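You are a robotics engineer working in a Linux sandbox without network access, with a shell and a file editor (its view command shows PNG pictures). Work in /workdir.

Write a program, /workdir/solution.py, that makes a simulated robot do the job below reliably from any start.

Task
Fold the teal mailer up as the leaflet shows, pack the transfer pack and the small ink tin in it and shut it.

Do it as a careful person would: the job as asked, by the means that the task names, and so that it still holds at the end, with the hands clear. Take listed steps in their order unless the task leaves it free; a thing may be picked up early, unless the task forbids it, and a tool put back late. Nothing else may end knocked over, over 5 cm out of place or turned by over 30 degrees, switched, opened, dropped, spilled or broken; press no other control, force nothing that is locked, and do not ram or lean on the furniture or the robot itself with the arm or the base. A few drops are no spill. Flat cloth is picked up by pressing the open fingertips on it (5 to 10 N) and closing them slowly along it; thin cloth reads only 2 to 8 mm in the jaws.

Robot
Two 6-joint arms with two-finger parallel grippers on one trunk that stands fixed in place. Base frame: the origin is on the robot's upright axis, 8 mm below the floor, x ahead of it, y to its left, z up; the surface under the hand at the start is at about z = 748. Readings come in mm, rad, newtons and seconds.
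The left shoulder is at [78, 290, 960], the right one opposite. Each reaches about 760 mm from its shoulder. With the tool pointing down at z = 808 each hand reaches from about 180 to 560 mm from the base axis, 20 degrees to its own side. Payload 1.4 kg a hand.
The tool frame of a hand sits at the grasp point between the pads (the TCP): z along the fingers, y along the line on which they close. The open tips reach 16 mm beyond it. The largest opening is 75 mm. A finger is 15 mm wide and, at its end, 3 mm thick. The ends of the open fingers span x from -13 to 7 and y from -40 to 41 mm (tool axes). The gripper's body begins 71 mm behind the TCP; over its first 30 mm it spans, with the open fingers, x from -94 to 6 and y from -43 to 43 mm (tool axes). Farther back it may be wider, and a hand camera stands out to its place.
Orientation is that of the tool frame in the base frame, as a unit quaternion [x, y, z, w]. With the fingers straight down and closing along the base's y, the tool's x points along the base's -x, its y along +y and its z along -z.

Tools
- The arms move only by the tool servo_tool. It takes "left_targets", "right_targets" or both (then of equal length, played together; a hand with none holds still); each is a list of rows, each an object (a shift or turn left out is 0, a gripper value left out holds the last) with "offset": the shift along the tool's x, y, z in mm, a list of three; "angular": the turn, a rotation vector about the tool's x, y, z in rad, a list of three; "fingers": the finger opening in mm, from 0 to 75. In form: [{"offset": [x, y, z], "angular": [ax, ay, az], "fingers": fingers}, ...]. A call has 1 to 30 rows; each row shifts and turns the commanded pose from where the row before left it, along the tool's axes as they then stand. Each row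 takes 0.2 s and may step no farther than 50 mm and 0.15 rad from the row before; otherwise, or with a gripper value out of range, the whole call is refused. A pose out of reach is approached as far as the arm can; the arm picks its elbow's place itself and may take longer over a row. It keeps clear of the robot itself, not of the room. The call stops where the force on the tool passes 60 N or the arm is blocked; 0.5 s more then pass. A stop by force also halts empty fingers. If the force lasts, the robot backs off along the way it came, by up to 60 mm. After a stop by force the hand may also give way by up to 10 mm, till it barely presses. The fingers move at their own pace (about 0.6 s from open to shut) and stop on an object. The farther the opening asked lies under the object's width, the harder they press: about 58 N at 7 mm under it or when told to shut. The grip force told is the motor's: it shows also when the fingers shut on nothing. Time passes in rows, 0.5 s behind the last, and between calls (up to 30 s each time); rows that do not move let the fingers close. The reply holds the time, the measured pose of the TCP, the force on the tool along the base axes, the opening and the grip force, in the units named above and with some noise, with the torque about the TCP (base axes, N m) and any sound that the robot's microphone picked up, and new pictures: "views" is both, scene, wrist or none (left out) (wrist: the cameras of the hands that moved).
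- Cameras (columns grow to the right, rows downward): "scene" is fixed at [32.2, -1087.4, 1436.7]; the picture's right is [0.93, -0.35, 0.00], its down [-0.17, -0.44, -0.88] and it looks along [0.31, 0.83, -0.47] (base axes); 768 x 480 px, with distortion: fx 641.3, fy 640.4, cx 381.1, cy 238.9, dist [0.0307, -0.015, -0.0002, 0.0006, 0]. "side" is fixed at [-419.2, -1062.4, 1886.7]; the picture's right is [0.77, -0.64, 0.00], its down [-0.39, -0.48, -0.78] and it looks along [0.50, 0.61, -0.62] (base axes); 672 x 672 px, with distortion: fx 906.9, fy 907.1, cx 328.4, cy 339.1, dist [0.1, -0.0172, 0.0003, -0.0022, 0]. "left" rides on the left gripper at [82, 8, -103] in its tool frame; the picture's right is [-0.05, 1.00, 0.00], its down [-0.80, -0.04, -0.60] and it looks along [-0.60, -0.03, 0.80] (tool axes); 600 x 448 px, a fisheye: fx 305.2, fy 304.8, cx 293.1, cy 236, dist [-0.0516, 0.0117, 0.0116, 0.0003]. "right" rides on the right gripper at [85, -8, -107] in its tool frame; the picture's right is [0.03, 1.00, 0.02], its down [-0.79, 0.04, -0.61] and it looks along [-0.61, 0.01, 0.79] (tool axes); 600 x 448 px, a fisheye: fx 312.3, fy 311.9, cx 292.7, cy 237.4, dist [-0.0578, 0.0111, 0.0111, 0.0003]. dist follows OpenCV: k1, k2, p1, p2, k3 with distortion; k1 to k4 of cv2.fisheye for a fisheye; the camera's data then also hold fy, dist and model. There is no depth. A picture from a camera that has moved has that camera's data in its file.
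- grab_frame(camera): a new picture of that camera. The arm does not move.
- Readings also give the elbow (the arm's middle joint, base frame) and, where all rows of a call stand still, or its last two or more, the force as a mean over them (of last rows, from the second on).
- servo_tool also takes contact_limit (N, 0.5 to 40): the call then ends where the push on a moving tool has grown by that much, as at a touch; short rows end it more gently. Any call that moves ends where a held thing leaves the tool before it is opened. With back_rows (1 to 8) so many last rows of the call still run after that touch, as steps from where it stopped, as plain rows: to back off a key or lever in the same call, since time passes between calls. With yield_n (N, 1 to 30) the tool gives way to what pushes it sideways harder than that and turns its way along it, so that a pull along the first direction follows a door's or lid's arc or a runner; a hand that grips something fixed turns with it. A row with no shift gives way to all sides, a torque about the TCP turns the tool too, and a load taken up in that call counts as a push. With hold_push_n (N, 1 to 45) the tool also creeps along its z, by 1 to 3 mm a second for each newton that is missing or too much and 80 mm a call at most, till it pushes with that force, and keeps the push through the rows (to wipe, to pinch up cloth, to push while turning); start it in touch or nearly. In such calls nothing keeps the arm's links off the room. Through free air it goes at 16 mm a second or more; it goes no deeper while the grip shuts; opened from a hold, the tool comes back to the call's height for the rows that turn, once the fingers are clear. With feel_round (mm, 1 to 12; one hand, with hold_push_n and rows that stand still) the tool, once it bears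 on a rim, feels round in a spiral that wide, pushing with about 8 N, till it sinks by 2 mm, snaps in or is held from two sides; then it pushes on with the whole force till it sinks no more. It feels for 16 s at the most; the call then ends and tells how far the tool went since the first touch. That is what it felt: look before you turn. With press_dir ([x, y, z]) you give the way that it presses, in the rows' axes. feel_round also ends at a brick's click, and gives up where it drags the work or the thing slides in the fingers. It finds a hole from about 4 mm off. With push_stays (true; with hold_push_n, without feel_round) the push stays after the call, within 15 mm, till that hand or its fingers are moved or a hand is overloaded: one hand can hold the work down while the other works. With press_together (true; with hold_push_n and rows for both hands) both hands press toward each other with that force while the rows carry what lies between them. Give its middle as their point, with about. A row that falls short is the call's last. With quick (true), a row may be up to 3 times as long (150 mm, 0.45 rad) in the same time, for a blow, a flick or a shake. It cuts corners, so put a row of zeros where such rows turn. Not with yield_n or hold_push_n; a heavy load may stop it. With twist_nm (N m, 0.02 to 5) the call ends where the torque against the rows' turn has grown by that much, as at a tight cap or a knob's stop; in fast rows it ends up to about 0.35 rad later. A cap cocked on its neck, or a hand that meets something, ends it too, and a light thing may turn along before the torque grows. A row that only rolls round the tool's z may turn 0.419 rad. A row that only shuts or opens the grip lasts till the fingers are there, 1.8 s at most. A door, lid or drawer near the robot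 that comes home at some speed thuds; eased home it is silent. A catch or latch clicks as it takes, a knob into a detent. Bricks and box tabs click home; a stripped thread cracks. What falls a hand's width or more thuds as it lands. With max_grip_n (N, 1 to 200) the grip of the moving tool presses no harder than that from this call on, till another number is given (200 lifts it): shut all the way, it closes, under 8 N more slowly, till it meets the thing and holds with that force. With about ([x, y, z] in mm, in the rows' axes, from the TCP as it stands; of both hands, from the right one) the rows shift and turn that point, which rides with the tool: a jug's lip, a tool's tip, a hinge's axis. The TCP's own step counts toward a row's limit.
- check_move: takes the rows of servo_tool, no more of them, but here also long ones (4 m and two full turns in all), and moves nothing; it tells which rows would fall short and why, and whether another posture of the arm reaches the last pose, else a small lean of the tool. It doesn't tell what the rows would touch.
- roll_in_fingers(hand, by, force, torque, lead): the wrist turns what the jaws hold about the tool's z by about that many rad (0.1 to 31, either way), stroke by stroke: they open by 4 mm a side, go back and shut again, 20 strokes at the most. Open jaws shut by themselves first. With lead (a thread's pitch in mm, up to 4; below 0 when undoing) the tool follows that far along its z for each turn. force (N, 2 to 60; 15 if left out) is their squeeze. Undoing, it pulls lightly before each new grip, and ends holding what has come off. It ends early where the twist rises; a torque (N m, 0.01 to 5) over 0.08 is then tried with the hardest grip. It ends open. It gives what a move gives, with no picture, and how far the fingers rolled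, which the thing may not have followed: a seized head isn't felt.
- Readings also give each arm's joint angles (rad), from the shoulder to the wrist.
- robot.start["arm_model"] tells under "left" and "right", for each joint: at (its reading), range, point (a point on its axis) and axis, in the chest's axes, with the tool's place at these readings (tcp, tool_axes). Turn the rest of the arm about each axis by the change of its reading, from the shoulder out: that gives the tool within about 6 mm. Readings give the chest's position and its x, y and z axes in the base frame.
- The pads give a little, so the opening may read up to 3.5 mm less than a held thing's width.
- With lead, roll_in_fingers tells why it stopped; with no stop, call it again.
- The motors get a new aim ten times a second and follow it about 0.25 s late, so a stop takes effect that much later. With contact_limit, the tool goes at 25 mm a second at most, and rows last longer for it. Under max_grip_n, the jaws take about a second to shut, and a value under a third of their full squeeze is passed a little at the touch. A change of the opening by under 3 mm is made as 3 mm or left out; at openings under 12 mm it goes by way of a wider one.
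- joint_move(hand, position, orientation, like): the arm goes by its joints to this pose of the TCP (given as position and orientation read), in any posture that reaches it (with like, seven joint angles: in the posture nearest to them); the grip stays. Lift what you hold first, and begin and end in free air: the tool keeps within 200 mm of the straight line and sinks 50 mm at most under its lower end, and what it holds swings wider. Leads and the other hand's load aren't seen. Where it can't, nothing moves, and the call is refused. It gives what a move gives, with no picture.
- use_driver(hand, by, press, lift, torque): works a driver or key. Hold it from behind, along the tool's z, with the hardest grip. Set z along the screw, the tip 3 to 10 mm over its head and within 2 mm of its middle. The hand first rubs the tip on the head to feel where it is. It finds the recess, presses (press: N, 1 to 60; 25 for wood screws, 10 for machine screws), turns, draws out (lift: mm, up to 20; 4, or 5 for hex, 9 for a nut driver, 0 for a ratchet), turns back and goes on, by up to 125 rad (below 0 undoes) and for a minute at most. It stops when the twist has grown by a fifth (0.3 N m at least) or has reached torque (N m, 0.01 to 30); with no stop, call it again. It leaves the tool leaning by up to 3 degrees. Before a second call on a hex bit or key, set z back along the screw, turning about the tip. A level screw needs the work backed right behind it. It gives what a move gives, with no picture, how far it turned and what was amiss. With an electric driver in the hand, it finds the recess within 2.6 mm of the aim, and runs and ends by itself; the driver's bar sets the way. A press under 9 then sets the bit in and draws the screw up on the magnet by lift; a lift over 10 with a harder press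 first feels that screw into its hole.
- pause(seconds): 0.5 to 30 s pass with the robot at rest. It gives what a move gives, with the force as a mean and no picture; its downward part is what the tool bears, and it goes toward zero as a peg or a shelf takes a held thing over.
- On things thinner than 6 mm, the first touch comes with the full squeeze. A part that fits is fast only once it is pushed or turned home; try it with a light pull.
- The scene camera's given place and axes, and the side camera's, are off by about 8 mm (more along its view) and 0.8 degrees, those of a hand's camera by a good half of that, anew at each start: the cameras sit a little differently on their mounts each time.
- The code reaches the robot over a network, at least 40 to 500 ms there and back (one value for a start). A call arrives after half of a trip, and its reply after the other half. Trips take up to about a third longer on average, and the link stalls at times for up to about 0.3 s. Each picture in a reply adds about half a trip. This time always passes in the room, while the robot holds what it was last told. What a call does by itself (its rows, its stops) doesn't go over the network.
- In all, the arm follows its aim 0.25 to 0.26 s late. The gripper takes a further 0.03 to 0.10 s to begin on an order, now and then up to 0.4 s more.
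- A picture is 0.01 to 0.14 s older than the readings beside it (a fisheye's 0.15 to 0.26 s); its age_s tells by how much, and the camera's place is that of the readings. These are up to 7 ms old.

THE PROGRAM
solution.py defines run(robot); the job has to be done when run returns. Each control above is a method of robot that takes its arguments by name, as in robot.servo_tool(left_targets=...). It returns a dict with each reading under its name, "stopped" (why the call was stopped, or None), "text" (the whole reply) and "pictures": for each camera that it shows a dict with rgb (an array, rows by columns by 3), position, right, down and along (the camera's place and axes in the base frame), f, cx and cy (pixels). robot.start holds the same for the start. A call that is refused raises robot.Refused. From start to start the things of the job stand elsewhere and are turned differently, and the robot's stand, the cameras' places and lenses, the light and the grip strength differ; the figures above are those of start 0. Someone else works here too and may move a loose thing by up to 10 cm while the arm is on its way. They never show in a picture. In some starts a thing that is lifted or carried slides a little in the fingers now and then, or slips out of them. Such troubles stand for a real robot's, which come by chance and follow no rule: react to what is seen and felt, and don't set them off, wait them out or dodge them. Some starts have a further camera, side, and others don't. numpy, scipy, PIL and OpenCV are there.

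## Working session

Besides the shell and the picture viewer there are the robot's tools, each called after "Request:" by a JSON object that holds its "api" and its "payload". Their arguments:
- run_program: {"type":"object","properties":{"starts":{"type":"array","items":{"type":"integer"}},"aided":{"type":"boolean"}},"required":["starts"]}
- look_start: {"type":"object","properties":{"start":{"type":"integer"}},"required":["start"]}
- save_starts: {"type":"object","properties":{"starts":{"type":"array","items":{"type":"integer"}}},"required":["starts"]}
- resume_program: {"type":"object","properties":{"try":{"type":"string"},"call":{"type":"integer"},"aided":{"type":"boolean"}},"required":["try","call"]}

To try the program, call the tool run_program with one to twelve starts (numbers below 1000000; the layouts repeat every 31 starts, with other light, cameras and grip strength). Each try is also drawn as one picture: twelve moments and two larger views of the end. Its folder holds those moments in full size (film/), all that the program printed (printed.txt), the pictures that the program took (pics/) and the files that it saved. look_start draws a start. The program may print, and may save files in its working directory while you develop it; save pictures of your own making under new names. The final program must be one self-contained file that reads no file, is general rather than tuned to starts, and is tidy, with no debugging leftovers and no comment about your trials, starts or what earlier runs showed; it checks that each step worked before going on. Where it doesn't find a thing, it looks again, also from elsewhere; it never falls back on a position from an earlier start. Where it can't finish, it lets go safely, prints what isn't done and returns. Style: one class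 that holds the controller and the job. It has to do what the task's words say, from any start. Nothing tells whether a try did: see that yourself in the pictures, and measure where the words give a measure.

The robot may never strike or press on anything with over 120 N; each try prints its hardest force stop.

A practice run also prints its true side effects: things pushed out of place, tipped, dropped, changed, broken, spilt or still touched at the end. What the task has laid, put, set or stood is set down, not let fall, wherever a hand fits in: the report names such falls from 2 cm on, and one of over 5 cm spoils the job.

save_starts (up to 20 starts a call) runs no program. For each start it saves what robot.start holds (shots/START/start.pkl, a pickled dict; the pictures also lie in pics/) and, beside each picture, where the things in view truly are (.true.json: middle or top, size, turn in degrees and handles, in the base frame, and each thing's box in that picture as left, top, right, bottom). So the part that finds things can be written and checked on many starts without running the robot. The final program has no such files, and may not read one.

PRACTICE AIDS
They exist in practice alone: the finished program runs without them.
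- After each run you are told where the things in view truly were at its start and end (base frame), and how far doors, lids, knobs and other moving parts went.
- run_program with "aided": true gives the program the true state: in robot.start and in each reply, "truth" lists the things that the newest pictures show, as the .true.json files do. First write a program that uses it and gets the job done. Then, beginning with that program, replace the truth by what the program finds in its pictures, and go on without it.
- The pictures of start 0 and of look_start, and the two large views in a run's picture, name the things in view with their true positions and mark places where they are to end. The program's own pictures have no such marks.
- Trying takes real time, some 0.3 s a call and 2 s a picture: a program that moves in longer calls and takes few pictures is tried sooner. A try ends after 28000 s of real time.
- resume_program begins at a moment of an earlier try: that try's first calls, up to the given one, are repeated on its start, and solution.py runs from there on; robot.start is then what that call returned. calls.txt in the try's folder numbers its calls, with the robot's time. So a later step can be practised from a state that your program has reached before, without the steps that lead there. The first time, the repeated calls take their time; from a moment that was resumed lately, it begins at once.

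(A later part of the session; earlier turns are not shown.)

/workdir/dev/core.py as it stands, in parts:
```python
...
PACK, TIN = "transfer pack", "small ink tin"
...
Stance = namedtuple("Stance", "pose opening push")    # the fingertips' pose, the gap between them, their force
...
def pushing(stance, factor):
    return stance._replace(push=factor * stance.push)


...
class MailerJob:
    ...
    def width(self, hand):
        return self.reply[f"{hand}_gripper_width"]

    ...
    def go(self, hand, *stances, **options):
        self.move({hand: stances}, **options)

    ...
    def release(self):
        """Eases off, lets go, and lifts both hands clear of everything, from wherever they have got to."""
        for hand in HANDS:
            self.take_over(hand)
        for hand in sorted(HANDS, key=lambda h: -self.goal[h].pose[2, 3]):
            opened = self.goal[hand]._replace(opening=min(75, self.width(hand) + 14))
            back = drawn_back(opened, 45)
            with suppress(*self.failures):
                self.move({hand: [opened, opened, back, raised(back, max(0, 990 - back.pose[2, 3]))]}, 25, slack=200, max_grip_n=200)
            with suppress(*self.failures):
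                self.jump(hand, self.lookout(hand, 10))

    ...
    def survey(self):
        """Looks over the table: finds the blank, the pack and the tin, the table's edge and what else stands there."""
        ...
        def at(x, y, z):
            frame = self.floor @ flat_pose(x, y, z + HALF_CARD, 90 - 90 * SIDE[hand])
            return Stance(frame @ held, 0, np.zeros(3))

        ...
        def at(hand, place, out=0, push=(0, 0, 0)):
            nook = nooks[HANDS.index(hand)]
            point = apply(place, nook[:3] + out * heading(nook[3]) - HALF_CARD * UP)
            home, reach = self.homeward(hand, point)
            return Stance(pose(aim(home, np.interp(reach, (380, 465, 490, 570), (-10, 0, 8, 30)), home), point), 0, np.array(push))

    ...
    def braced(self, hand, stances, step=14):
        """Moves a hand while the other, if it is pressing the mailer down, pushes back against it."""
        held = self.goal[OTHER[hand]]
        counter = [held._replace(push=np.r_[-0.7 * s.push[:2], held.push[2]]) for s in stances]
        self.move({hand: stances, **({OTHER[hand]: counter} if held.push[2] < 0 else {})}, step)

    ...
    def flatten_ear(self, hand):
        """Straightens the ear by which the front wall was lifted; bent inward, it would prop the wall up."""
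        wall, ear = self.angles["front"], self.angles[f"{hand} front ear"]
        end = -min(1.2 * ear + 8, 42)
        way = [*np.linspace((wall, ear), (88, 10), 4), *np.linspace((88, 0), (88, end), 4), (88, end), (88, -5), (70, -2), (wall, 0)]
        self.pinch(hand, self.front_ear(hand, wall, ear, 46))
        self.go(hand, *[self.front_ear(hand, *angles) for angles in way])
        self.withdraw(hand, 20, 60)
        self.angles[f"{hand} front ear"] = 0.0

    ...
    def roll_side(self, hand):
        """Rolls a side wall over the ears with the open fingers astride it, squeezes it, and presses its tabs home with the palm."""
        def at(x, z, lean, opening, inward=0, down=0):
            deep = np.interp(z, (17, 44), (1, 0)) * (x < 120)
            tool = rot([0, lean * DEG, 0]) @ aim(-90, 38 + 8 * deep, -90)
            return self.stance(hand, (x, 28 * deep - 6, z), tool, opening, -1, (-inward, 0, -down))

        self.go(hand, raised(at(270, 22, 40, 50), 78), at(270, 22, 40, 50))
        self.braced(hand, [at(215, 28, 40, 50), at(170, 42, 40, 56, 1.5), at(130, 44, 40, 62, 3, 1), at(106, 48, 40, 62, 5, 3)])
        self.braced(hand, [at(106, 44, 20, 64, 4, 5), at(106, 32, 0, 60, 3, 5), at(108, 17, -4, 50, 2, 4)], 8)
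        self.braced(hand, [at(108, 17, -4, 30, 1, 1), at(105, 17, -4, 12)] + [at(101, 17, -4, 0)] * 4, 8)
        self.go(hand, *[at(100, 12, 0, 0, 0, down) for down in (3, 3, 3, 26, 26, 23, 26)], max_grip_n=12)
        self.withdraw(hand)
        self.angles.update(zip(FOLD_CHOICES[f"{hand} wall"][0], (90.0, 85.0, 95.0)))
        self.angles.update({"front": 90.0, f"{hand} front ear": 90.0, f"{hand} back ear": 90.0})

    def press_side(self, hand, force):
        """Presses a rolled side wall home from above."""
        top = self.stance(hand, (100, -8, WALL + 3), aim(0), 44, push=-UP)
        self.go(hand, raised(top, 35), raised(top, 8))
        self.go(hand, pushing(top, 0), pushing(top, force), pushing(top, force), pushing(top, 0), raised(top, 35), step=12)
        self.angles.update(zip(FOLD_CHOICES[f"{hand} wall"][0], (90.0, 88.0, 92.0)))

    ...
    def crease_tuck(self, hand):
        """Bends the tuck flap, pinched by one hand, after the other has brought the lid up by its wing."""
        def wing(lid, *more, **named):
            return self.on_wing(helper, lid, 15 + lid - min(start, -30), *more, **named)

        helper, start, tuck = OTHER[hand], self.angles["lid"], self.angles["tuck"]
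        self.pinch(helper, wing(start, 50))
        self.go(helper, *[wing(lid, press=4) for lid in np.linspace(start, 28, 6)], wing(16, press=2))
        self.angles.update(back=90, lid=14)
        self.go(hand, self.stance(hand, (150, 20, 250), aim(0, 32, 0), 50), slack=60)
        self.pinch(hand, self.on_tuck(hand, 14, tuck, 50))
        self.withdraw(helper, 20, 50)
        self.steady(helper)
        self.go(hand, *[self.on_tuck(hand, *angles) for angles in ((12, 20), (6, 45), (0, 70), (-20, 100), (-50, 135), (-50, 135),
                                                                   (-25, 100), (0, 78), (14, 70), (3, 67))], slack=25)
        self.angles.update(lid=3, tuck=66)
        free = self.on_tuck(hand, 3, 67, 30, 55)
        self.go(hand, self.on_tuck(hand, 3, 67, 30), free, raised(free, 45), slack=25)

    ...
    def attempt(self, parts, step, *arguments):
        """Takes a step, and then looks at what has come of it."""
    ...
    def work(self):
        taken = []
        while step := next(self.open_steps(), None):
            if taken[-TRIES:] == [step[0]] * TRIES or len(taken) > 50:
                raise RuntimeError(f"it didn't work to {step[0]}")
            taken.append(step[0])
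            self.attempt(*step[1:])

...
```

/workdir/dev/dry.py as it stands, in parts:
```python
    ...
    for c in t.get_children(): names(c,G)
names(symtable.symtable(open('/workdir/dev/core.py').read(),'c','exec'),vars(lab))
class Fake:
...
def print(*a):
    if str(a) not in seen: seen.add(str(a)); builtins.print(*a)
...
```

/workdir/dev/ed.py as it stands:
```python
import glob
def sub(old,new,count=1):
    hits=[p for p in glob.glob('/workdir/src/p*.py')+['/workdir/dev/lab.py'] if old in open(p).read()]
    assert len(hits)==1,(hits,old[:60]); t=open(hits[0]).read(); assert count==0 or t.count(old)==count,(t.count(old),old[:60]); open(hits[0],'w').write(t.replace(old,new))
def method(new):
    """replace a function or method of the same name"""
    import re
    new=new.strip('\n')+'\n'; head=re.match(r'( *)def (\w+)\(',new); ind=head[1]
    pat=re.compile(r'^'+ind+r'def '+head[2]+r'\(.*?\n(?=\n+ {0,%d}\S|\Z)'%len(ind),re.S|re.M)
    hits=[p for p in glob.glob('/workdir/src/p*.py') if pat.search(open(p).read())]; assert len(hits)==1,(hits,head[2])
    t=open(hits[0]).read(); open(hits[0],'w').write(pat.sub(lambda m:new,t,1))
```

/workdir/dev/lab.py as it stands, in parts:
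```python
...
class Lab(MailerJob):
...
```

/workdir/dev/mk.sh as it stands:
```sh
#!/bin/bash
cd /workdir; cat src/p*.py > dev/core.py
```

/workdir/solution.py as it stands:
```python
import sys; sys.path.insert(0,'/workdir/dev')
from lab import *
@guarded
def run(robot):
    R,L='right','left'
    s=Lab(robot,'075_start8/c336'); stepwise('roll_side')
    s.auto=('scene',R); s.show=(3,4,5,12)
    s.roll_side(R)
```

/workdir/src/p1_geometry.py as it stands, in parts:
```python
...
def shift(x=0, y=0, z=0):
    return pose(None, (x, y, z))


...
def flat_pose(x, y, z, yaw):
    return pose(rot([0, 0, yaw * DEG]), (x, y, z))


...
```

Request:
{"api": "resume_program", "payload": {"try": "075_start8", "call": 336, "aided": true}}

```text
start 8: the program ran to its end; ended at 579 s after 42 calls; force stops 0; side effects: order box left front ear is still touched; order box left back ear is still touched; order box right side is still touched; order box right inner is still touched; picture: runs/081_start8/film.png
truly, at the start (base frame, mm): teal mailer middle [378.0, -43.0, 740.0], turned -82.0 degrees; transfer pack middle [332.0, 269.0, 748.0], turned -17.0 degrees; teal mailer inside top [382.0, -43.0, 742.0], turned -82.0 degrees; small ink tin middle [333.0, -390.0, 749.0], turned 147.0 degrees; teal mailer left wall top middle [356.0, 125.0, 740.0], turned to 0.0 degrees (shut 90.0, open 0.0); teal mailer left outer wall middle [361.0, 90.0, 740.0], turned to 0.0 degrees (shut 90.0, open 0.0); teal mailer left inner wall middle [352.0, 159.0, 740.0], turned to 0.0 degrees (shut 90.0, open 0.0); teal mailer left front ear middle [271.0, 71.0, 740.0], turned to -0.0 degrees (shut 90.0, open 0.0); teal mailer right front ear middle [304.0, -182.0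, 740.0], turned to -0.0 degrees (shut 90.0, open 0.0); teal mailer left back ear middle [453.0, 95.0, 740.0], turned to 0.0 degrees (shut 90.0, open 0.0); teal mailer front wall middle [286.0, -56.0, 740.0], turned to 0.0 degrees (shut 90.0, open 0.0); teal mailer right outer wall middle [396.0, -177.0, 740.0], turned to 0.0 degrees (shut 90.0, open 0.0); teal mailer right wall top middle [401.0, -212.0, 740.0], turned to 0.0 degrees (shut 90.0, open 0.0); teal mailer right inner wall middle [405.0, -246.0, 740.0], turned to 0.0 degrees (shut 90.0, open 0.0); teal mailer back wall middle [471.0, -31.0, 740.0], turned to -0.0 degrees (shut 90.0, open 0.0); teal mailer right back ear middle [486.0, -158.0, 740.0], turned to 0.0 degrees (shut 90.0, open 0.0)
truly, at the end (base frame, mm): teal mailer middle [373.0, -72.0, 774.0], turned -91.0 degrees; transfer pack middle [317.0, 353.0, 748.0], turned 11.0 degrees; teal mailer inside top [377.0, -71.0, 776.0], turned -91.0 degrees; small ink tin middle [333.0, -390.0, 749.0], turned 147.0 degrees; teal mailer left back ear middle [411.0, 35.0, 787.0], turned to 83.2 degrees (shut 90.0, open 0.0); teal mailer right front ear middle [336.0, -164.0, 823.0], turned to 89.3 degrees (shut 90.0, open 0.0); teal mailer right outer wall middle [371.0, -169.0, 825.0], turned to 86.8 degrees (shut 90.0, open 0.0); teal mailer right inner wall middle [371.0, -144.0, 840.0], turned to 136.5 degrees (shut 90.0, open 0.0); teal mailer left outer wall middle [375.0, 61.0, 751.0], turned to 3.7 degrees (shut 90.0, open 0.0); teal mailer left front ear middle [339.0, 38.0, 784.0], turned to 78.6 degrees (shut 90.0, open 0.0); teal mailer right wall top middle [371.0, -165.0, 860.0], turned to -6.8 degrees (shut 90.0, open 0.0); teal mailer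 right back ear middle [408.0, -164.0, 826.0], turned to 89.0 degrees (shut 90.0, open 0.0); teal mailer left wall top middle [376.0, 96.0, 746.0], turned to 1.7 degrees (shut 90.0, open 0.0); teal mailer front wall middle [310.0, -65.0, 803.0], turned to 88.1 degrees (shut 90.0, open 0.0); teal mailer left inner wall middle [376.0, 130.0, 744.0], turned to 1.4 degrees (shut 90.0, open 0.0); teal mailer back wall middle [437.0, -66.0, 807.0], turned to 85.0 degrees (shut 90.0, open 0.0)
truly, parts that move: teal mailer left wall top turns from 90 (shut) to 0 (open) degrees: 0 at the start, 0 to 1.7 on the way, 1.7 at the end; teal mailer left outer wall turns from 90 (shut) to 0 (open) degrees: 0 at the start, 0 to 3.7 on the way, 3.7 at the end; teal mailer left inner wall turns from 90 (shut) to 0 (open) degrees: 0 at the start, 0 to 1.4 on the way, 1.4 at the end; teal mailer left front ear turns from 90 (shut) to 0 (open) degrees: -0 at the start, -0 to 84.9 on the way, 78.6 at the end; teal mailer right front ear turns from 90 (shut) to 0 (open) degrees: -0 at the start, -0 to 90.2 on the way, 89.3 at the end; teal mailer left back ear turns from 90 (shut) to 0 (open) degrees: 0 at the start, 0 to 88.6 on the way, 83.2 at the end; teal mailer front wall turns from 90 (shut) to 0 (open) degrees: 0 at the start, 0 to 88.1 on the way, 88.1 at the end; teal mailer right outer wall turns from 90 (shut) to 0 (open) degrees: 0 at the start, 0 to 90.4 on the way, 86.8 at the end
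```

```bash
cd /workdir && ./L
```

```text
081_start8
1 g | B=85 F=88 lid=-47 Lbe=87 Lfe=83 Lw=93 Ro=51 Rt=45 Ri=67 | box[-1 6 1] tilt1 l[103 27 25] e[1 -3 -3] f[1 1 15] w2 g59 r[251 -5 114] e[1 1 -2] f[-2 -2 2] w50
2 g | | box[-1 6 1] tilt1 l[103 27 25] e[1 -3 -3] f[1 1 16] w2 g60 r[250 -7 35] e[-1 -1 -3] f[-1 -1 3] w50
3 braced | Rbe=90 Rfe=90 Ro=90 | box[-1 6 1] tilt1 l[101 27 26] e[-1 -3 -2] f[5 1 17] w2 g60 r[80 -10 65] e[-2 -4 -3] f[5 -1 2] w62
4 braced | Ro=87 Rt=22 Ri=112 | box[-2 8 1] yaw1 tilt1 l[103 28 26] e[2 -3 -2] f[5 -2 16] w2 g60 r[81 1 7] e[-2 -21 -8] f[4 -6 13] w52 g28
5 braced | Lbe=85 Lfe=80 Rt=2 Ri=131 | box[1 13 2] yaw2 tilt3 l[103 30 27] e[2 -1 -1] f[0 -1 13] w2 g60 r[87 9 10] e[-14 -13 -7] f[-5 1 2] w49 g54
6 g | Rt=4 Ri=128 | box[1 13 2] yaw2 tilt3 l[103 30 27] e[1 -1 -1] f[2 -2 12] w2 g60 r[86 10 10] e[-14 -12 -2] f[-6 -3 16] w49 g14
7 g | | box[2 14 2] yaw2 tilt3 l[103 30 27] e[1 -1 -1] f[1 -1 12] w2 g60 r[86 10 10] e[-14 -12 -2] f[-5 -3 14] w49 g14
8 g | | box[2 14 2] yaw2 tilt3 l[103 30 27] e[1 -1 -1] f[1 -1 12] w2 g60 r[86 10 10] e[-14 -12 -2] f[-5 -3 14] w49 g14
9 g | Rt=6 Ri=126 | box[2 14 2] yaw3 tilt3 l[103 30 27] e[1 0 -1] f[1 -1 11] w2 g60 r[90 5 3] e[-10 -17 -9] f[-5 -2 30] w49 g14
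10 g | | box[2 14 2] yaw3 tilt3 l[103 30 27] e[1 0 -1] f[0 -1 12] w2 g60 r[90 5 3] e[-10 -17 -9] f[-6 -4 29] w49 g15
11 g | | box[2 14 2] yaw3 tilt3 l[103 30 27] e[1 0 -1] f[1 -1 11] w2 g60 r[90 6 4] e[-10 -16 -8] f[-5 -4 29] w49 g15
12 g | | box[2 14 2] yaw3 tilt3 l[103 30 27] e[1 0 -1] f[2 -1 12] w2 g60 r[90 5 3] e[-10 -17 -9] f[-3 -3 31] w49 g15
13 g | | box[2 14 2] yaw3 tilt3 l[103 30 27] e[1 -1 -1] f[0 -1 13] w2 g60 r[85 12 11] e[-15 -10 -1] f[-3 -4 6] w49 g16
14 g | Lbe=83 Lfe=79 Lo=4 Lt=2 Rt=-7 Ri=136 | box[68 -26 33] yaw-7 tilt11 l[42 10 34] e[-59 -21 6] f[-4 -11 12] w2 g60 r[140 -44 58] e[40 -10 -26] f[-3 15 -16] w49 g58
```

View /workdir/v/m.png

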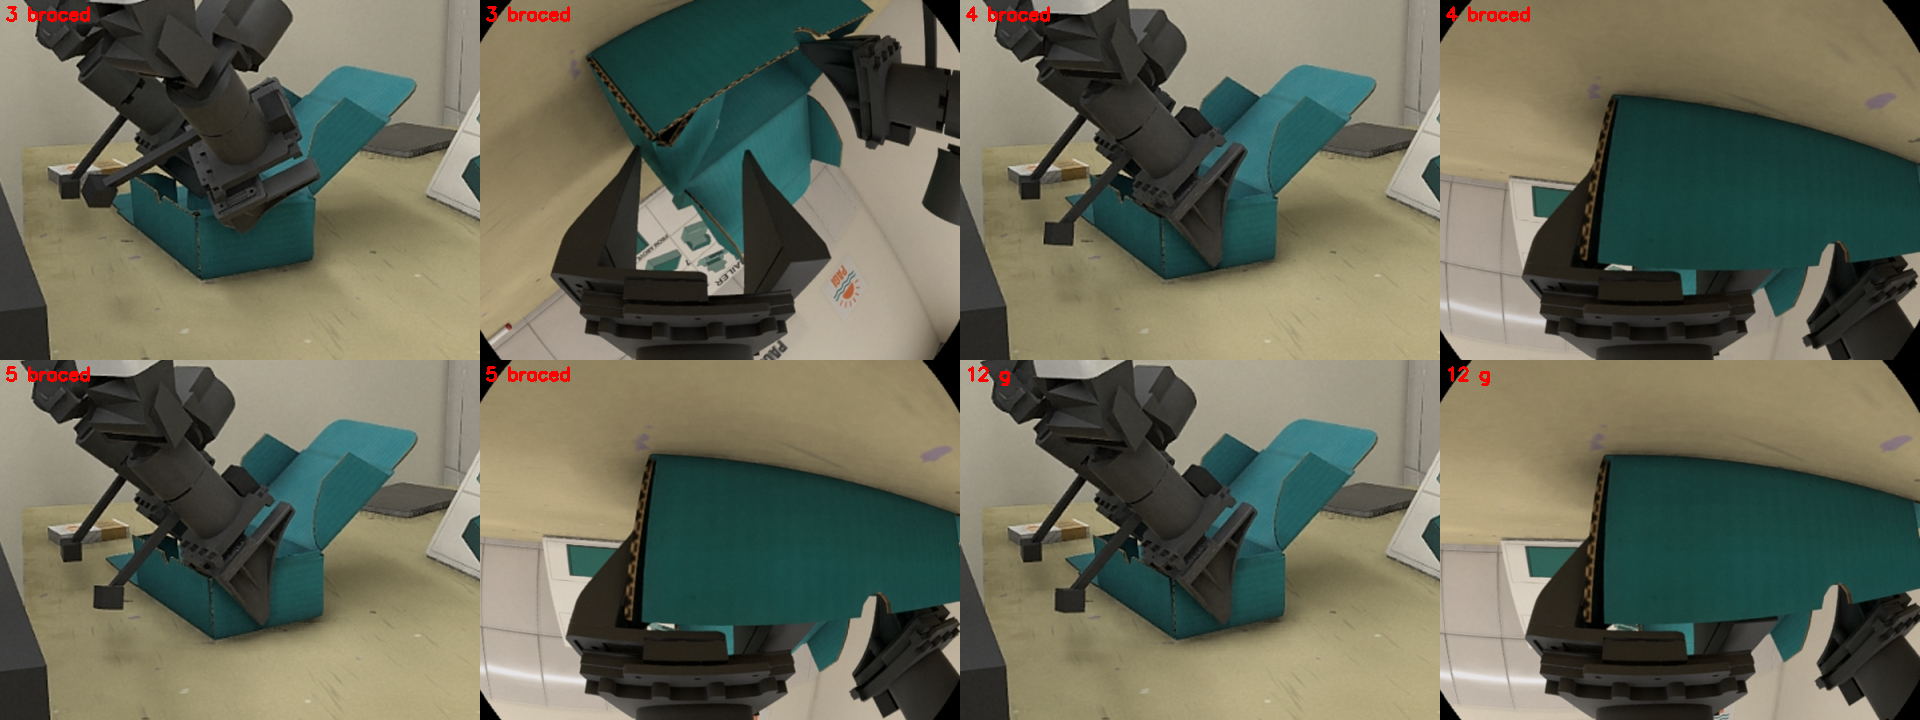

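```bash
cd /workdir && cat > /tmp/e.py <<'EOF'
import sys; sys.path.insert(0,'/workdir/dev')
from ed import *
sub('''        self.braced(hand, [at(106, 44, 20, 64, 4, 5), at(106, 32, 0, 60, 3, 5), at(108, 17, -4, 50, 2, 4)], 8)
        self.braced(hand, [at(108, 17, -4, 30, 1, 1), at(105, 17, -4, 12)] + [at(101, 17, -4, 0)] * 4, 8)
        self.go(hand, *[at(100, 12, 0, 0, 0, down) for down in (3, 3, 3, 26, 26, 23, 26)], max_grip_n=12)
''','''        self.braced(hand, [at(106, 45, 20, 60, 4, 3.5), at(106, 43, 5, 53, 3, 3.5), at(107, 36, 0, 44, 3, 3),
                           at(108, 28, -2, 35, 2, 2), at(108, 17, -4, 30, 1, 1.5)], 6)
        self.braced(hand, [at(108, 15, -4, 30, 1, 1), at(105, 15, -4, 12)] + [at(101, 15, -4, 0)] * 4, 8)
        if self.width(hand) < 14:
            self.go(hand, *[at(100, 12, 0, 0, 0, down) for down in (3, 3, 3, 26, 26, 23, 26)], max_grip_n=12)
''')
method('''
    def withdraw(self, hand, by=90):
        """Opens the fingers and draws them back along their length."""
        eased, opening = pushing(self.goal[hand], 0), min(75, self.width(hand) + 21)
        self.go(hand, eased)
        self.goal[hand] = eased._replace(opening=self.width(hand))
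        self.go(hand, *[eased._replace(opening=opening)] * 2, Stance(eased.pose @ shift(-0.15 * by, 0, -by), opening, eased.push),
                slack=40, max_grip_n=200)
''')
sub("self.withdraw(hand, 20, 60)","self.withdraw(hand, 60)")
sub("self.withdraw(helper, 20, 50)","self.withdraw(helper, 50)")
EOF
python3 /tmp/e.py; sed -i "s/stepwise('roll_side')/stepwise('roll_side'); stepbraced('roll_side')/; s/s.show=(3,4,5,12)/s.show=(9,12,17,24)/" solution.py; python3 dev/dry.py 2>&1 | grep -v card
```

```text
dry done
```

Request:
{"api": "resume_program", "payload": {"try": "075_start8", "call": 336, "aided": true}}

```text
start 8: the program ran to its end; ended at 595 s after 81 calls; force stops 0; side effects: order box left front ear is still touched; order box left back ear is still touched; picture: runs/082_start8/film.png
truly, at the start (base frame, mm): teal mailer middle [378.0, -43.0, 740.0], turned -82.0 degrees; transfer pack middle [332.0, 269.0, 748.0], turned -17.0 degrees; teal mailer inside top [382.0, -43.0, 742.0], turned -82.0 degrees; small ink tin middle [333.0, -390.0, 749.0], turned 147.0 degrees; teal mailer left wall top middle [356.0, 125.0, 740.0], turned to 0.0 degrees (shut 90.0, open 0.0); teal mailer left outer wall middle [361.0, 90.0, 740.0], turned to 0.0 degrees (shut 90.0, open 0.0); teal mailer left inner wall middle [352.0, 159.0, 740.0], turned to 0.0 degrees (shut 90.0, open 0.0); teal mailer left front ear middle [271.0, 71.0, 740.0], turned to -0.0 degrees (shut 90.0, open 0.0); teal mailer right front ear middle [304.0, -182.0, 740.0], turned to -0.0 degrees (shut 90.0, open 0.0); teal mailer left back ear middle [453.0, 95.0, 740.0], turned to 0.0 degrees (shut 90.0, open 0.0); teal mailer front wall middle [286.0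, -56.0, 740.0], turned to 0.0 degrees (shut 90.0, open 0.0); teal mailer right outer wall middle [396.0, -177.0, 740.0], turned to 0.0 degrees (shut 90.0, open 0.0); teal mailer right wall top middle [401.0, -212.0, 740.0], turned to 0.0 degrees (shut 90.0, open 0.0); teal mailer right inner wall middle [405.0, -246.0, 740.0], turned to 0.0 degrees (shut 90.0, open 0.0); teal mailer back wall middle [471.0, -31.0, 740.0], turned to -0.0 degrees (shut 90.0, open 0.0); teal mailer right back ear middle [486.0, -158.0, 740.0], turned to 0.0 degrees (shut 90.0, open 0.0)
truly, at the end (base frame, mm): teal mailer middle [403.0, 1.0, 742.0], turned -82.0 degrees; transfer pack middle [317.0, 353.0, 748.0], turned 11.0 degrees; teal mailer inside top [407.0, 1.0, 743.0], turned -82.0 degrees; small ink tin middle [333.0, -390.0, 749.0], turned 147.0 degrees; teal mailer left back ear middle [424.0, 107.0, 775.0], turned to 85.4 degrees (shut 90.0, open 0.0); teal mailer left outer wall middle [384.0, 134.0, 742.0], turned to 0.7 degrees (shut 90.0, open 0.0); teal mailer left front ear middle [352.0, 99.0, 772.0], turned to 80.9 degrees (shut 90.0, open 0.0); teal mailer right wall top middle [416.0, -99.0, 806.0], turned to 73.9 degrees (shut 90.0, open 0.0); teal mailer right front ear middle [381.0, -103.0, 772.0], turned to 89.6 degrees (shut 90.0, open 0.0); teal mailer left wall top middle [379.0, 169.0, 742.0], turned to 0.0 degrees (shut 90.0, open 0.0); teal mailer right inner wall middle [416.0, -95.0, 775.0], turned to 105.2 degrees (shut 90.0, open 0.0); teal mailer right outer wall middle [417.0, -102.0, 773.0], turned to 89.7 degrees (shut 90.0, open 0.0); teal mailer left inner wall middle [374.0, 203.0, 743.0], turned to -0.0 degrees (shut 90.0, open 0.0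); teal mailer right back ear middle [453.0, -93.0, 775.0], turned to 89.5 degrees (shut 90.0, open 0.0); teal mailer back wall middle [466.0, 10.0, 774.0], turned to 84.6 degrees (shut 90.0, open 0.0); teal mailer front wall middle [340.0, -8.0, 772.0], turned to 88.1 degrees (shut 90.0, open 0.0)
truly, parts that move: teal mailer left wall top turns from 90 (shut) to 0 (open) degrees: 0 at the start, 0 to 0 on the way, 0 at the end; teal mailer left outer wall turns from 90 (shut) to 0 (open) degrees: 0 at the start, 0 to 0.8 on the way, 0.7 at the end; teal mailer left inner wall turns from 90 (shut) to 0 (open) degrees: 0 at the start, 0 to 0 on the way, -0 at the end; teal mailer left front ear turns from 90 (shut) to 0 (open) degrees: -0 at the start, -0 to 83 on the way, 80.9 at the end; teal mailer right front ear turns from 90 (shut) to 0 (open) degrees: -0 at the start, -0 to 90.3 on the way, 89.6 at the end; teal mailer left back ear turns from 90 (shut) to 0 (open) degrees: 0 at the start, 0 to 87.1 on the way, 85.4 at the end; teal mailer front wall turns from 90 (shut) to 0 (open) degrees: 0 at the start, 0 to 88.1 on the way, 88.1 at the end; teal mailer right outer wall turns from 90 (shut) to 0 (open) degrees: 0 at the start, 0 to 90.4 on the way, 89.7 at the end
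```

```bash
cd /workdir && ./L
```

```text
082_start8
1 g | B=85 F=88 lid=-47 Lbe=87 Lfe=83 Lw=93 Ro=51 Rt=45 Ri=67 | box[-1 6 1] tilt1 l[103 27 25] e[1 -4 -3] f[2 1 16] w2 g60 r[251 -5 113] e[0 1 -3] f[-1 -2 2] w50
2 g | | box[-1 6 1] tilt1 l[103 27 25] e[2 -4 -3] f[2 1 14] w2 g60 r[250 -7 35] e[-1 -1 -3] f[-1 -1 2] w50
3 braced | Rbe=89 Rfe=85 | box[-1 6 1] tilt1 l[103 27 25] e[2 -4 -3] f[0 1 14] w2 g61 r[195 -5 44] e[0 1 0] f[1 1 -2] w50
4 braced | | box[-1 6 1] tilt1 l[102 27 26] e[1 -4 -2] f[2 0 16] w2 g60 r[145 -7 61] e[-4 -1 1] f[0 -2 -1] w54
5 braced | Ro=64 | box[-1 6 1] tilt1 l[101 27 26] e[-1 -4 -2] f[4 1 15] w2 g60 r[102 -11 63] e[-5 -5 -1] f[2 1 -1] w60
6 braced | Rfe=90 Ro=90 | box[-1 6 1] tilt1 l[100 27 26] e[-1 -3 -2] f[5 2 12] w2 g60 r[81 -11 64] e[-2 -5 -3] f[6 -1 2] w60
7 braced | | box[-1 6 1] tilt1 l[101 27 26] e[-1 -3 -2] f[4 -1 14] w2 g61 r[74 -11 52] e[-3 -5 -3] f[2 -2 1] w61
8 braced | Rt=51 Ri=74 | box[-1 6 1] tilt1 l[101 27 26] e[-1 -4 -2] f[3 1 14] w2 g60 r[76 -10 39] e[-3 -5 -7] f[3 -2 1] w53
9 braced | Rt=57 Ri=85 | box[-1 6 1] tilt1 l[101 27 26] e[0 -4 -2] f[3 0 14] w2 g60 r[81 -6 28] e[-4 -8 -8] f[3 -2 1] w44
10 braced | Ro=89 Rt=61 Ri=93 | box[-1 6 1] tilt1 l[102 27 25] e[1 -3 -3] f[3 -1 16] w2 g60 r[87 3 21] e[-3 -7 -7] f[1 -1 2] w35 g1
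11 braced | Rt=73 Ri=90 | box[-2 7 1] yaw1 tilt1 l[103 27 25] e[2 -3 -3] f[2 0 18] w2 g60 r[90 14 12] e[-3 -8 -4] f[1 -2 5] w30 g1
12 braced | Rt=76 Ri=85 | box[-2 8 1] yaw1 tilt1 l[104 27 25] e[2 -3 -3] f[2 0 16] w2 g60 r[89 15 12] e[-4 -7 -2] f[1 -3 6] w30
 KEY stopped in row 3 (right hand) the held thing left the tool; the commanded pose is now the measured one
13 braced | Ro=90 Rt=71 Ri=109 | box[-2 10 1] yaw2 tilt1 l[104 28 25] e[3 -3 -3] f[3 -1 18] w2 g60 r[97 20 14] e[-2 -2 0] f[0 2 3] w10 g15
14 braced | | box[-2 10 1] yaw2 tilt1 l[104 28 25] e[3 -3 -3] f[3 -1 18] w2 g60 r[97 20 14] e[-2 -2 0] f[0 2 3] w10 g15
15 braced | Lfe=81 | box[-3 10 1] yaw2 tilt1 l[105 28 25] e[3 -3 -3] f[3 -1 13] w2 g60 r[97 22 14] e[-4 0 -1] f[2 -1 5] w9 g60
16 braced | | box[-3 10 1] yaw2 tilt1 l[104 28 25] e[3 -3 -3] f[3 -1 14] w2 g60 r[97 22 14] e[-4 0 -1] f[2 -2 6] w9 g60
17 braced | | box[-3 10 1] yaw2 tilt1 l[105 28 25] e[3 -3 -3] f[3 -2 13] w2 g60 r[97 22 14] e[-4 0 -1] f[1 -1 5] w9 g60
18 braced | | box[-3 10 1] yaw2 tilt1 l[105 28 25] e[3 -3 -3] f[3 0 13] w2 g60 r[97 22 14] e[-4 0 -1] f[1 -1 6] w9 g60
19 g | | box[-3 10 1] yaw2 tilt1 l[104 28 26] e[3 -3 -2] f[5 -1 13] w2 g60 r[98 22 14] e[-2 0 2] f[-3 0 11] w9 g14
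20 g | | box[-3 11 1] yaw2 tilt1 l[104 28 26] e[3 -3 -2] f[3 -2 12] w2 g60 r[98 22 14] e[-2 0 2] f[-3 1 11] w9 g14
21 g | | box[-3 11 1] yaw2 tilt1 l[104 28 26] e[3 -3 -2] f[3 -2 13] w2 g60 r[98 22 14] e[-2 0 2] f[-3 2 12] w9 g14
22 g | | box[-3 11 1] yaw2 tilt1 l[104 28 26] e[3 -3 -2] f[3 -2 12] w2 g60 r[103 17 8] e[3 -5 -4] f[-3 1 27] w9 g14
23 g | | box[-3 11 1] yaw2 tilt1 l[104 28 26] e[3 -3 -2] f[2 -3 12] w2 g60 r[103 17 8] e[3 -5 -4] f[-3 0 28] w9 g14
24 g | | box[-2 11 1] yaw2 tilt1 l[104 28 26] e[3 -3 -2] f[3 -1 13] w2 g61 r[102 18 10] e[2 -4 -2] f[-2 -1 27] w9 g13
25 g | Rt=73 Ri=107 | box[-2 11 1] yaw2 tilt1 l[104 28 26] e[3 -3 -2] f[3 -2 13] w2 g60 r[103 18 9] e[3 -4 -3] f[-2 1 28] w9 g13
26 g | | box[-2 11 1] yaw2 tilt1 l[104 28 26] e[3 -3 -2] f[3 -2 15] w2 g59 r[99 23 15] e[-1 1 3] f[-2 1 2] w9 g14
27 g | | box[-2 11 1] yaw2 tilt1 l[104 28 25] e[2 -3 -3] f[4 -1 15] w2 g60 r[98 -31 84] e[-2 3 0] f[-2 4 -2] w30
```

```bash
cd /workdir && cat > /tmp/e.py <<'EOF'
import sys; sys.path.insert(0,'/workdir/dev')
from ed import *
sub('''            self.go(hand, *[at(100, 12, 0, 0, 0, down) for down in (3, 3, 3, 26, 26, 23, 26)], max_grip_n=12)
''','''            self.go(hand, at(100, 12, 0, 0, 0, 3), at(100, 12, 0, 0, 0, 22))
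            self.go(hand, *[at(100, 12, 0, 0, 0, 22)] * 5, max_grip_n=6)
            self.go(hand, *[at(109, 12, 0, 18, 0, down) for down in (22, 22, 27, 27)])
''')
EOF
python3 /tmp/e.py; sed -i "s/; stepbraced('roll_side')//; s/s.show=(9,12,17,24)/s.show=(5,7,12,16)/; s/c336/c324/" solution.py; python3 dev/dry.py 2>&1 | grep -v card
```

```text
dry done
```

Request:
{"api": "resume_program", "payload": {"try": "075_start8", "call": 324, "aided": true}}

```text
start 8: the program ran to its end; ended at 559 s after 57 calls; force stops 0; side effects: order box left front ear is still touched; order box left back ear is still touched; picture: runs/083_start8/film.png
truly, at the start (base frame, mm): teal mailer middle [378.0, -43.0, 740.0], turned -82.0 degrees; transfer pack middle [332.0, 269.0, 748.0], turned -17.0 degrees; teal mailer inside top [382.0, -43.0, 742.0], turned -82.0 degrees; small ink tin middle [333.0, -390.0, 749.0], turned 147.0 degrees; teal mailer left wall top middle [356.0, 125.0, 740.0], turned to 0.0 degrees (shut 90.0, open 0.0); teal mailer left outer wall middle [361.0, 90.0, 740.0], turned to 0.0 degrees (shut 90.0, open 0.0); teal mailer left inner wall middle [352.0, 159.0, 740.0], turned to 0.0 degrees (shut 90.0, open 0.0); teal mailer left front ear middle [271.0, 71.0, 740.0], turned to -0.0 degrees (shut 90.0, open 0.0); teal mailer right front ear middle [304.0, -182.0, 740.0], turned to -0.0 degrees (shut 90.0, open 0.0); teal mailer left back ear middle [453.0, 95.0, 740.0], turned to 0.0 degrees (shut 90.0, open 0.0); teal mailer front wall middle [286.0, -56.0, 740.0], turned to 0.0 degrees (shut 90.0, open 0.0); teal mailer right outer wall middle [396.0, -177.0, 740.0], turned to 0.0 degrees (shut 90.0, open 0.0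); teal mailer right wall top middle [401.0, -212.0, 740.0], turned to 0.0 degrees (shut 90.0, open 0.0); teal mailer right inner wall middle [405.0, -246.0, 740.0], turned to 0.0 degrees (shut 90.0, open 0.0); teal mailer back wall middle [471.0, -31.0, 740.0], turned to -0.0 degrees (shut 90.0, open 0.0); teal mailer right back ear middle [486.0, -158.0, 740.0], turned to 0.0 degrees (shut 90.0, open 0.0)
truly, at the end (base frame, mm): teal mailer middle [402.0, 2.0, 743.0], turned -83.0 degrees; transfer pack middle [317.0, 353.0, 748.0], turned 11.0 degrees; teal mailer inside top [405.0, 3.0, 744.0], turned -83.0 degrees; small ink tin middle [333.0, -390.0, 749.0], turned 147.0 degrees; teal mailer left back ear middle [424.0, 108.0, 776.0], turned to 85.6 degrees (shut 90.0, open 0.0); teal mailer left outer wall middle [384.0, 136.0, 743.0], turned to 0.8 degrees (shut 90.0, open 0.0); teal mailer left front ear middle [352.0, 101.0, 773.0], turned to 81.3 degrees (shut 90.0, open 0.0); teal mailer right wall top middle [412.0, -97.0, 806.0], turned to 89.4 degrees (shut 90.0, open 0.0); teal mailer right front ear middle [378.0, -102.0, 773.0], turned to 89.5 degrees (shut 90.0, open 0.0); teal mailer left wall top middle [380.0, 171.0, 743.0], turned to 0.0 degrees (shut 90.0, open 0.0); teal mailer right inner wall middle [413.0, -94.0, 775.0], turned to 90.0 degrees (shut 90.0, open 0.0); teal mailer right outer wall middle [414.0, -101.0, 774.0], turned to 89.5 degrees (shut 90.0, open 0.0); teal mailer left inner wall middle [375.0, 205.0, 744.0], turned to -0.0 degrees (shut 90.0, open 0.0); teal mailer right back ear middle [450.0, -93.0, 776.0], turned to 89.5 degrees (shut 90.0, open 0.0); teal mailer back wall middle [464.0, 10.0, 776.0], turned to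 85.3 degrees (shut 90.0, open 0.0); teal mailer left lid wing middle [485.0, 104.0, 864.0], turned to 93.3 degrees (shut 90.0, open 0.0)
truly, parts that move: teal mailer left wall top turns from 90 (shut) to 0 (open) degrees: 0 at the start, 0 to 0 on the way, 0 at the end; teal mailer left outer wall turns from 90 (shut) to 0 (open) degrees: 0 at the start, 0 to 0.9 on the way, 0.8 at the end; teal mailer left inner wall turns from 90 (shut) to 0 (open) degrees: 0 at the start, 0 to 0 on the way, -0 at the end; teal mailer left front ear turns from 90 (shut) to 0 (open) degrees: -0 at the start, -0 to 84.3 on the way, 81.3 at the end; teal mailer right front ear turns from 90 (shut) to 0 (open) degrees: -0 at the start, -0 to 90.2 on the way, 89.5 at the end; teal mailer left back ear turns from 90 (shut) to 0 (open) degrees: 0 at the start, 0 to 88.1 on the way, 85.6 at the end; teal mailer front wall turns from 90 (shut) to 0 (open) degrees: 0 at the start, 0 to 87.5 on the way, 87.5 at the end; teal mailer right outer wall turns from 90 (shut) to 0 (open) degrees: 0 at the start, 0 to 90.4 on the way, 89.5 at the end
```

```bash
cd /workdir && ./L
```

```text
083_start8
1 g | B=85 F=87 lid=-47 Lbe=88 Lfe=84 Lw=93 Ro=26 Rt=36 | box[0 8 3] yaw-1 tilt3 l[102 28 28] e[1 -4 0] f[3 -2 18] w2 g60 r[252 -6 114] e[1 0 -2] f[1 1 2] w50
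2 g | | box[0 8 3] yaw-1 tilt3 l[102 28 28] e[1 -4 0] f[2 -2 16] w2 g60 r[252 -6 37] e[1 0 -1] f[0 -1 2] w50
3 braced | Rbe=90 Rfe=90 Ro=90 Rt=63 Ri=7 | box[0 8 3] yaw-1 tilt3 l[99 29 28] e[-1 -4 0] f[7 1 14] w2 g60 r[81 -9 66] e[-2 -3 -2] f[7 -2 5] w62
 KEY stopped in row 16 (right hand) the held thing left the tool; the commanded pose is now the measured one
4 braced | Rt=95 Ri=65 | box[-2 12 3] yaw1 tilt3 l[103 29 27] e[2 -4 -1] f[6 -3 20] w2 g60 r[90 21 16] e[-3 -1 0] f[1 -2 4] w30 g2
5 braced | | box[-2 12 2] yaw1 tilt3 l[103 29 27] e[2 -4 -1] f[6 -3 20] w2 g60 r[90 21 16] e[-3 -1 0] f[1 -2 4] w30 g2
6 braced | Lfe=82 Rt=70 Ri=110 | box[-3 13 2] yaw2 tilt2 l[105 29 27] e[4 -4 -1] f[4 -1 17] w2 g60 r[97 25 17] e[-4 3 2] f[1 0 1] w9 g59
7 g | Rt=68 Ri=112 | box[-3 13 2] yaw2 tilt2 l[105 29 27] e[4 -3 -1] f[4 -1 18] w2 g60 r[98 25 16] e[-2 3 4] f[-1 1 11] w8 g60
8 g | Lbe=86 | box[-3 13 2] yaw2 tilt2 l[105 29 26] e[4 -3 -2] f[4 0 18] w2 g61 r[102 20 9] e[2 -2 -3] f[2 -4 28] w8 g60
 KEY heard click, click
9 g | Rt=82 Ri=98 | box[-3 13 2] yaw2 tilt2 l[105 30 26] e[4 -3 -2] f[4 0 18] w2 g60 r[101 21 9] e[1 -1 -3] f[1 -3 26] w10 g8
10 g | Rt=85 Ri=95 | box[-3 13 2] yaw2 tilt2 l[105 29 26] e[4 -3 -2] f[5 -1 17] w2 g60 r[101 21 9] e[1 -1 -3] f[0 -2 25] w10 g7
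11 g | | box[-3 13 2] yaw2 tilt2 l[105 29 26] e[4 -3 -2] f[3 0 18] w2 g60 r[101 21 9] e[1 -1 -3] f[1 -2 26] w10 g6
12 g | Rt=88 Ri=93 | box[-3 13 2] yaw2 tilt2 l[105 29 26] e[4 -3 -2] f[4 0 17] w2 g60 r[101 21 9] e[1 -1 -3] f[1 -2 26] w10 g7
13 g | | box[-3 13 2] yaw2 tilt2 l[105 29 26] e[4 -3 -2] f[4 0 17] w2 g60 r[101 21 9] e[1 -1 -3] f[1 -2 25] w10 g6
14 g | Rt=89 Ri=90 | box[-3 13 2] yaw2 tilt2 l[105 29 26] e[4 -3 -2] f[4 -1 18] w2 g60 r[98 21 9] e[-2 -1 -3] f[0 -2 26] w18
15 g | | box[-3 13 2] yaw2 tilt2 l[104 29 26] e[4 -3 -2] f[4 0 17] w2 g60 r[98 21 9] e[-2 -1 -3] f[0 -2 24] w18
16 g | | box[-3 13 2] yaw2 tilt2 l[104 29 26] e[4 -3 -2] f[4 -1 16] w2 g60 r[98 21 9] e[-2 -1 -3] f[0 -2 25] w18
17 g | | box[-3 13 2] yaw2 tilt2 l[104 29 26] e[4 -3 -2] f[4 0 17] w2 g60 r[98 21 9] e[-2 -1 -3] f[0 -2 27] w18
18 g | | box[-2 14 2] yaw2 tilt2 l[104 29 26] e[4 -4 -2] f[4 -2 19] w2 g60 r[97 27 14] e[-3 5 2] f[0 0 -2] w18
19 g | | box[-2 14 2] yaw2 tilt2 l[104 29 26] e[4 -3 -2] f[5 0 19] w2 g60 r[99 -30 87] e[-1 3 2] f[-3 3 -2] w39
```

```bash
cd /workdir && cat > /tmp/e.py <<'EOF'
import sys; sys.path.insert(0,'/workdir/dev')
from ed import *
sub('''            self.go(hand, at(100, 12, 0, 0, 0, 3), at(100, 12, 0, 0, 0, 22))
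            self.go(hand, *[at(100, 12, 0, 0, 0, 22)] * 5, max_grip_n=6)
            self.go(hand, *[at(109, 12, 0, 18, 0, down) for down in (22, 22, 27, 27)])
''','''            self.go(hand, *[at(100, 12, 0, 0, 0, down) for down in [3] + [22] * 8], max_grip_n=6)
            self.go(hand, *[at(109, 12, 0, 18, 0, 22)] * 4)
''')
sub("(90.0, 85.0, 95.0)","(90.0, 88.0, 92.0)")
sub("min(75, self.width(hand) + 14)","min(75, self.width(hand) + 24)")
EOF
python3 /tmp/e.py
cat > solution.py <<'EOF'
import sys; sys.path.insert(0,'/workdir/dev')
from lab import *
def run(robot):
  for x,y,yaw in ((425,0,-90),(420,30,-85),(420,-30,-95),(360,0,-90),(365,30,-95),(365,-30,-85)):
    print('====',x,y,yaw)
    s=Lab(robot); s.survey(); s.floor=s.target=flat_pose(x,y,742,yaw); s.done={PACK,TIN}; s.things={}; s.mem={}
    try: s.attempt((),s.calibrate); s.work()
    except Exception as e: print(e)
EOF
python3 dev/dry.py 2>&1 | grep -v card | uniq | cut -c1-150
```

```text
8 ==== 425 0 -90
UNREACH right [ 99.8  86.3 104.1] [0.39, 1.26, 0.53, 1.5, 1.59, 0.39]
Trying again: the right hand can't reach [ 511. -100.  846.].
it didn't work to roll the right wall over the ears
==== 420 30 -85
UNREACH right [ 92.5 196.   44.7] [0.43, 1.29, 0.53, 0.8, 1.67, 0.34]
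Trying again: the right hand can't reach [623. -45. 787.].
UNREACH right [124.  173.5 224.9] [0.39, 1.17, 0.53, 1.5, 1.65, 0.3]
Trying again: the right hand can't reach [623. -45. 787.].
it didn't work to crease the lid's right wing
==== 420 -30 -95
UNREACH left [-92.5 196.   44.7] [0.43, 1.29, 0.53, 0.8, 1.67, 0.34]
Trying again: the left hand can't reach [623.  45. 787.].
UNREACH left [-124.   173.5  224.9] [0.39, 1.17, 0.53, 1.5, 1.65, 0.3]
Trying again: the left hand can't reach [623.  45. 787.].
it didn't work to crease the lid's left wing
==== 360 0 -90
lift_front>pry:1293 SHELF cam 7
lift_front>pry>braced:1269 SHELF cam 3
lift_front:1337 SHELF cam 17
lift_front:1340 SHELF cam 6
raise_front>flatten_ear>pinch:1247 SHELF rail 11
raise_front>flatten_ear>pinch:1248 SHELF rail 19
raise_front>flatten_ear>withdraw:1507 SHELF rail 1
fold_side>roll_side:1460 SHELF cam 13
fold_side>roll_side:1461 SHELF cam 13
fold_side>roll_side>withdraw:1505 SHELF cam 5
fold_side>roll_side>withdraw:1507 SHELF cam 7
look>let_go>withdraw:1507 SHELF cam 8
shut>crease_tuck>withdraw:1507 SHELF cam 7
==== 365 30 -95
lift_front>pry>braced:1269 SHELF cam 0
raise_front>flatten_ear>pinch:1247 SHELF rail 10
raise_front>flatten_ear>pinch:1248 SHELF body 3
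raise_front>flatten_ear:1370 SHELF cam 2
raise_front>flatten_ear>withdraw:1505 SHELF cam 2
raise_front>flatten_ear>withdraw:1507 SHELF rail 0
fold_side>roll_side:1460 SHELF cam 11
fold_side>roll_side:1461 SHELF cam 11
fold_side>roll_side>withdraw:1505 SHELF cam 4
fold_side>roll_side>withdraw:1507 SHELF cam 10
fold_side>roll_side:1460 SHELF cam 6
fold_side>roll_side:1461 SHELF cam 6
==== 365 -30 -85
lift_front:1337 SHELF cam 8
raise_front>flatten_ear>pinch:1248 SHELF rail 5
fold_side>roll_side:1460 SHELF cam 5
fold_side>roll_side:1461 SHELF cam 5
look>let_go>withdraw:1507 SHELF cam 12
UNREACH right [ 92.   -4.1 113.8] [0.87, 0.44, 2.91, -1.5, 2.34, 0.16]
Trying again: the right hand can't reach [ 369. -122.  856.].
it didn't work to shut the lid
dry done
```

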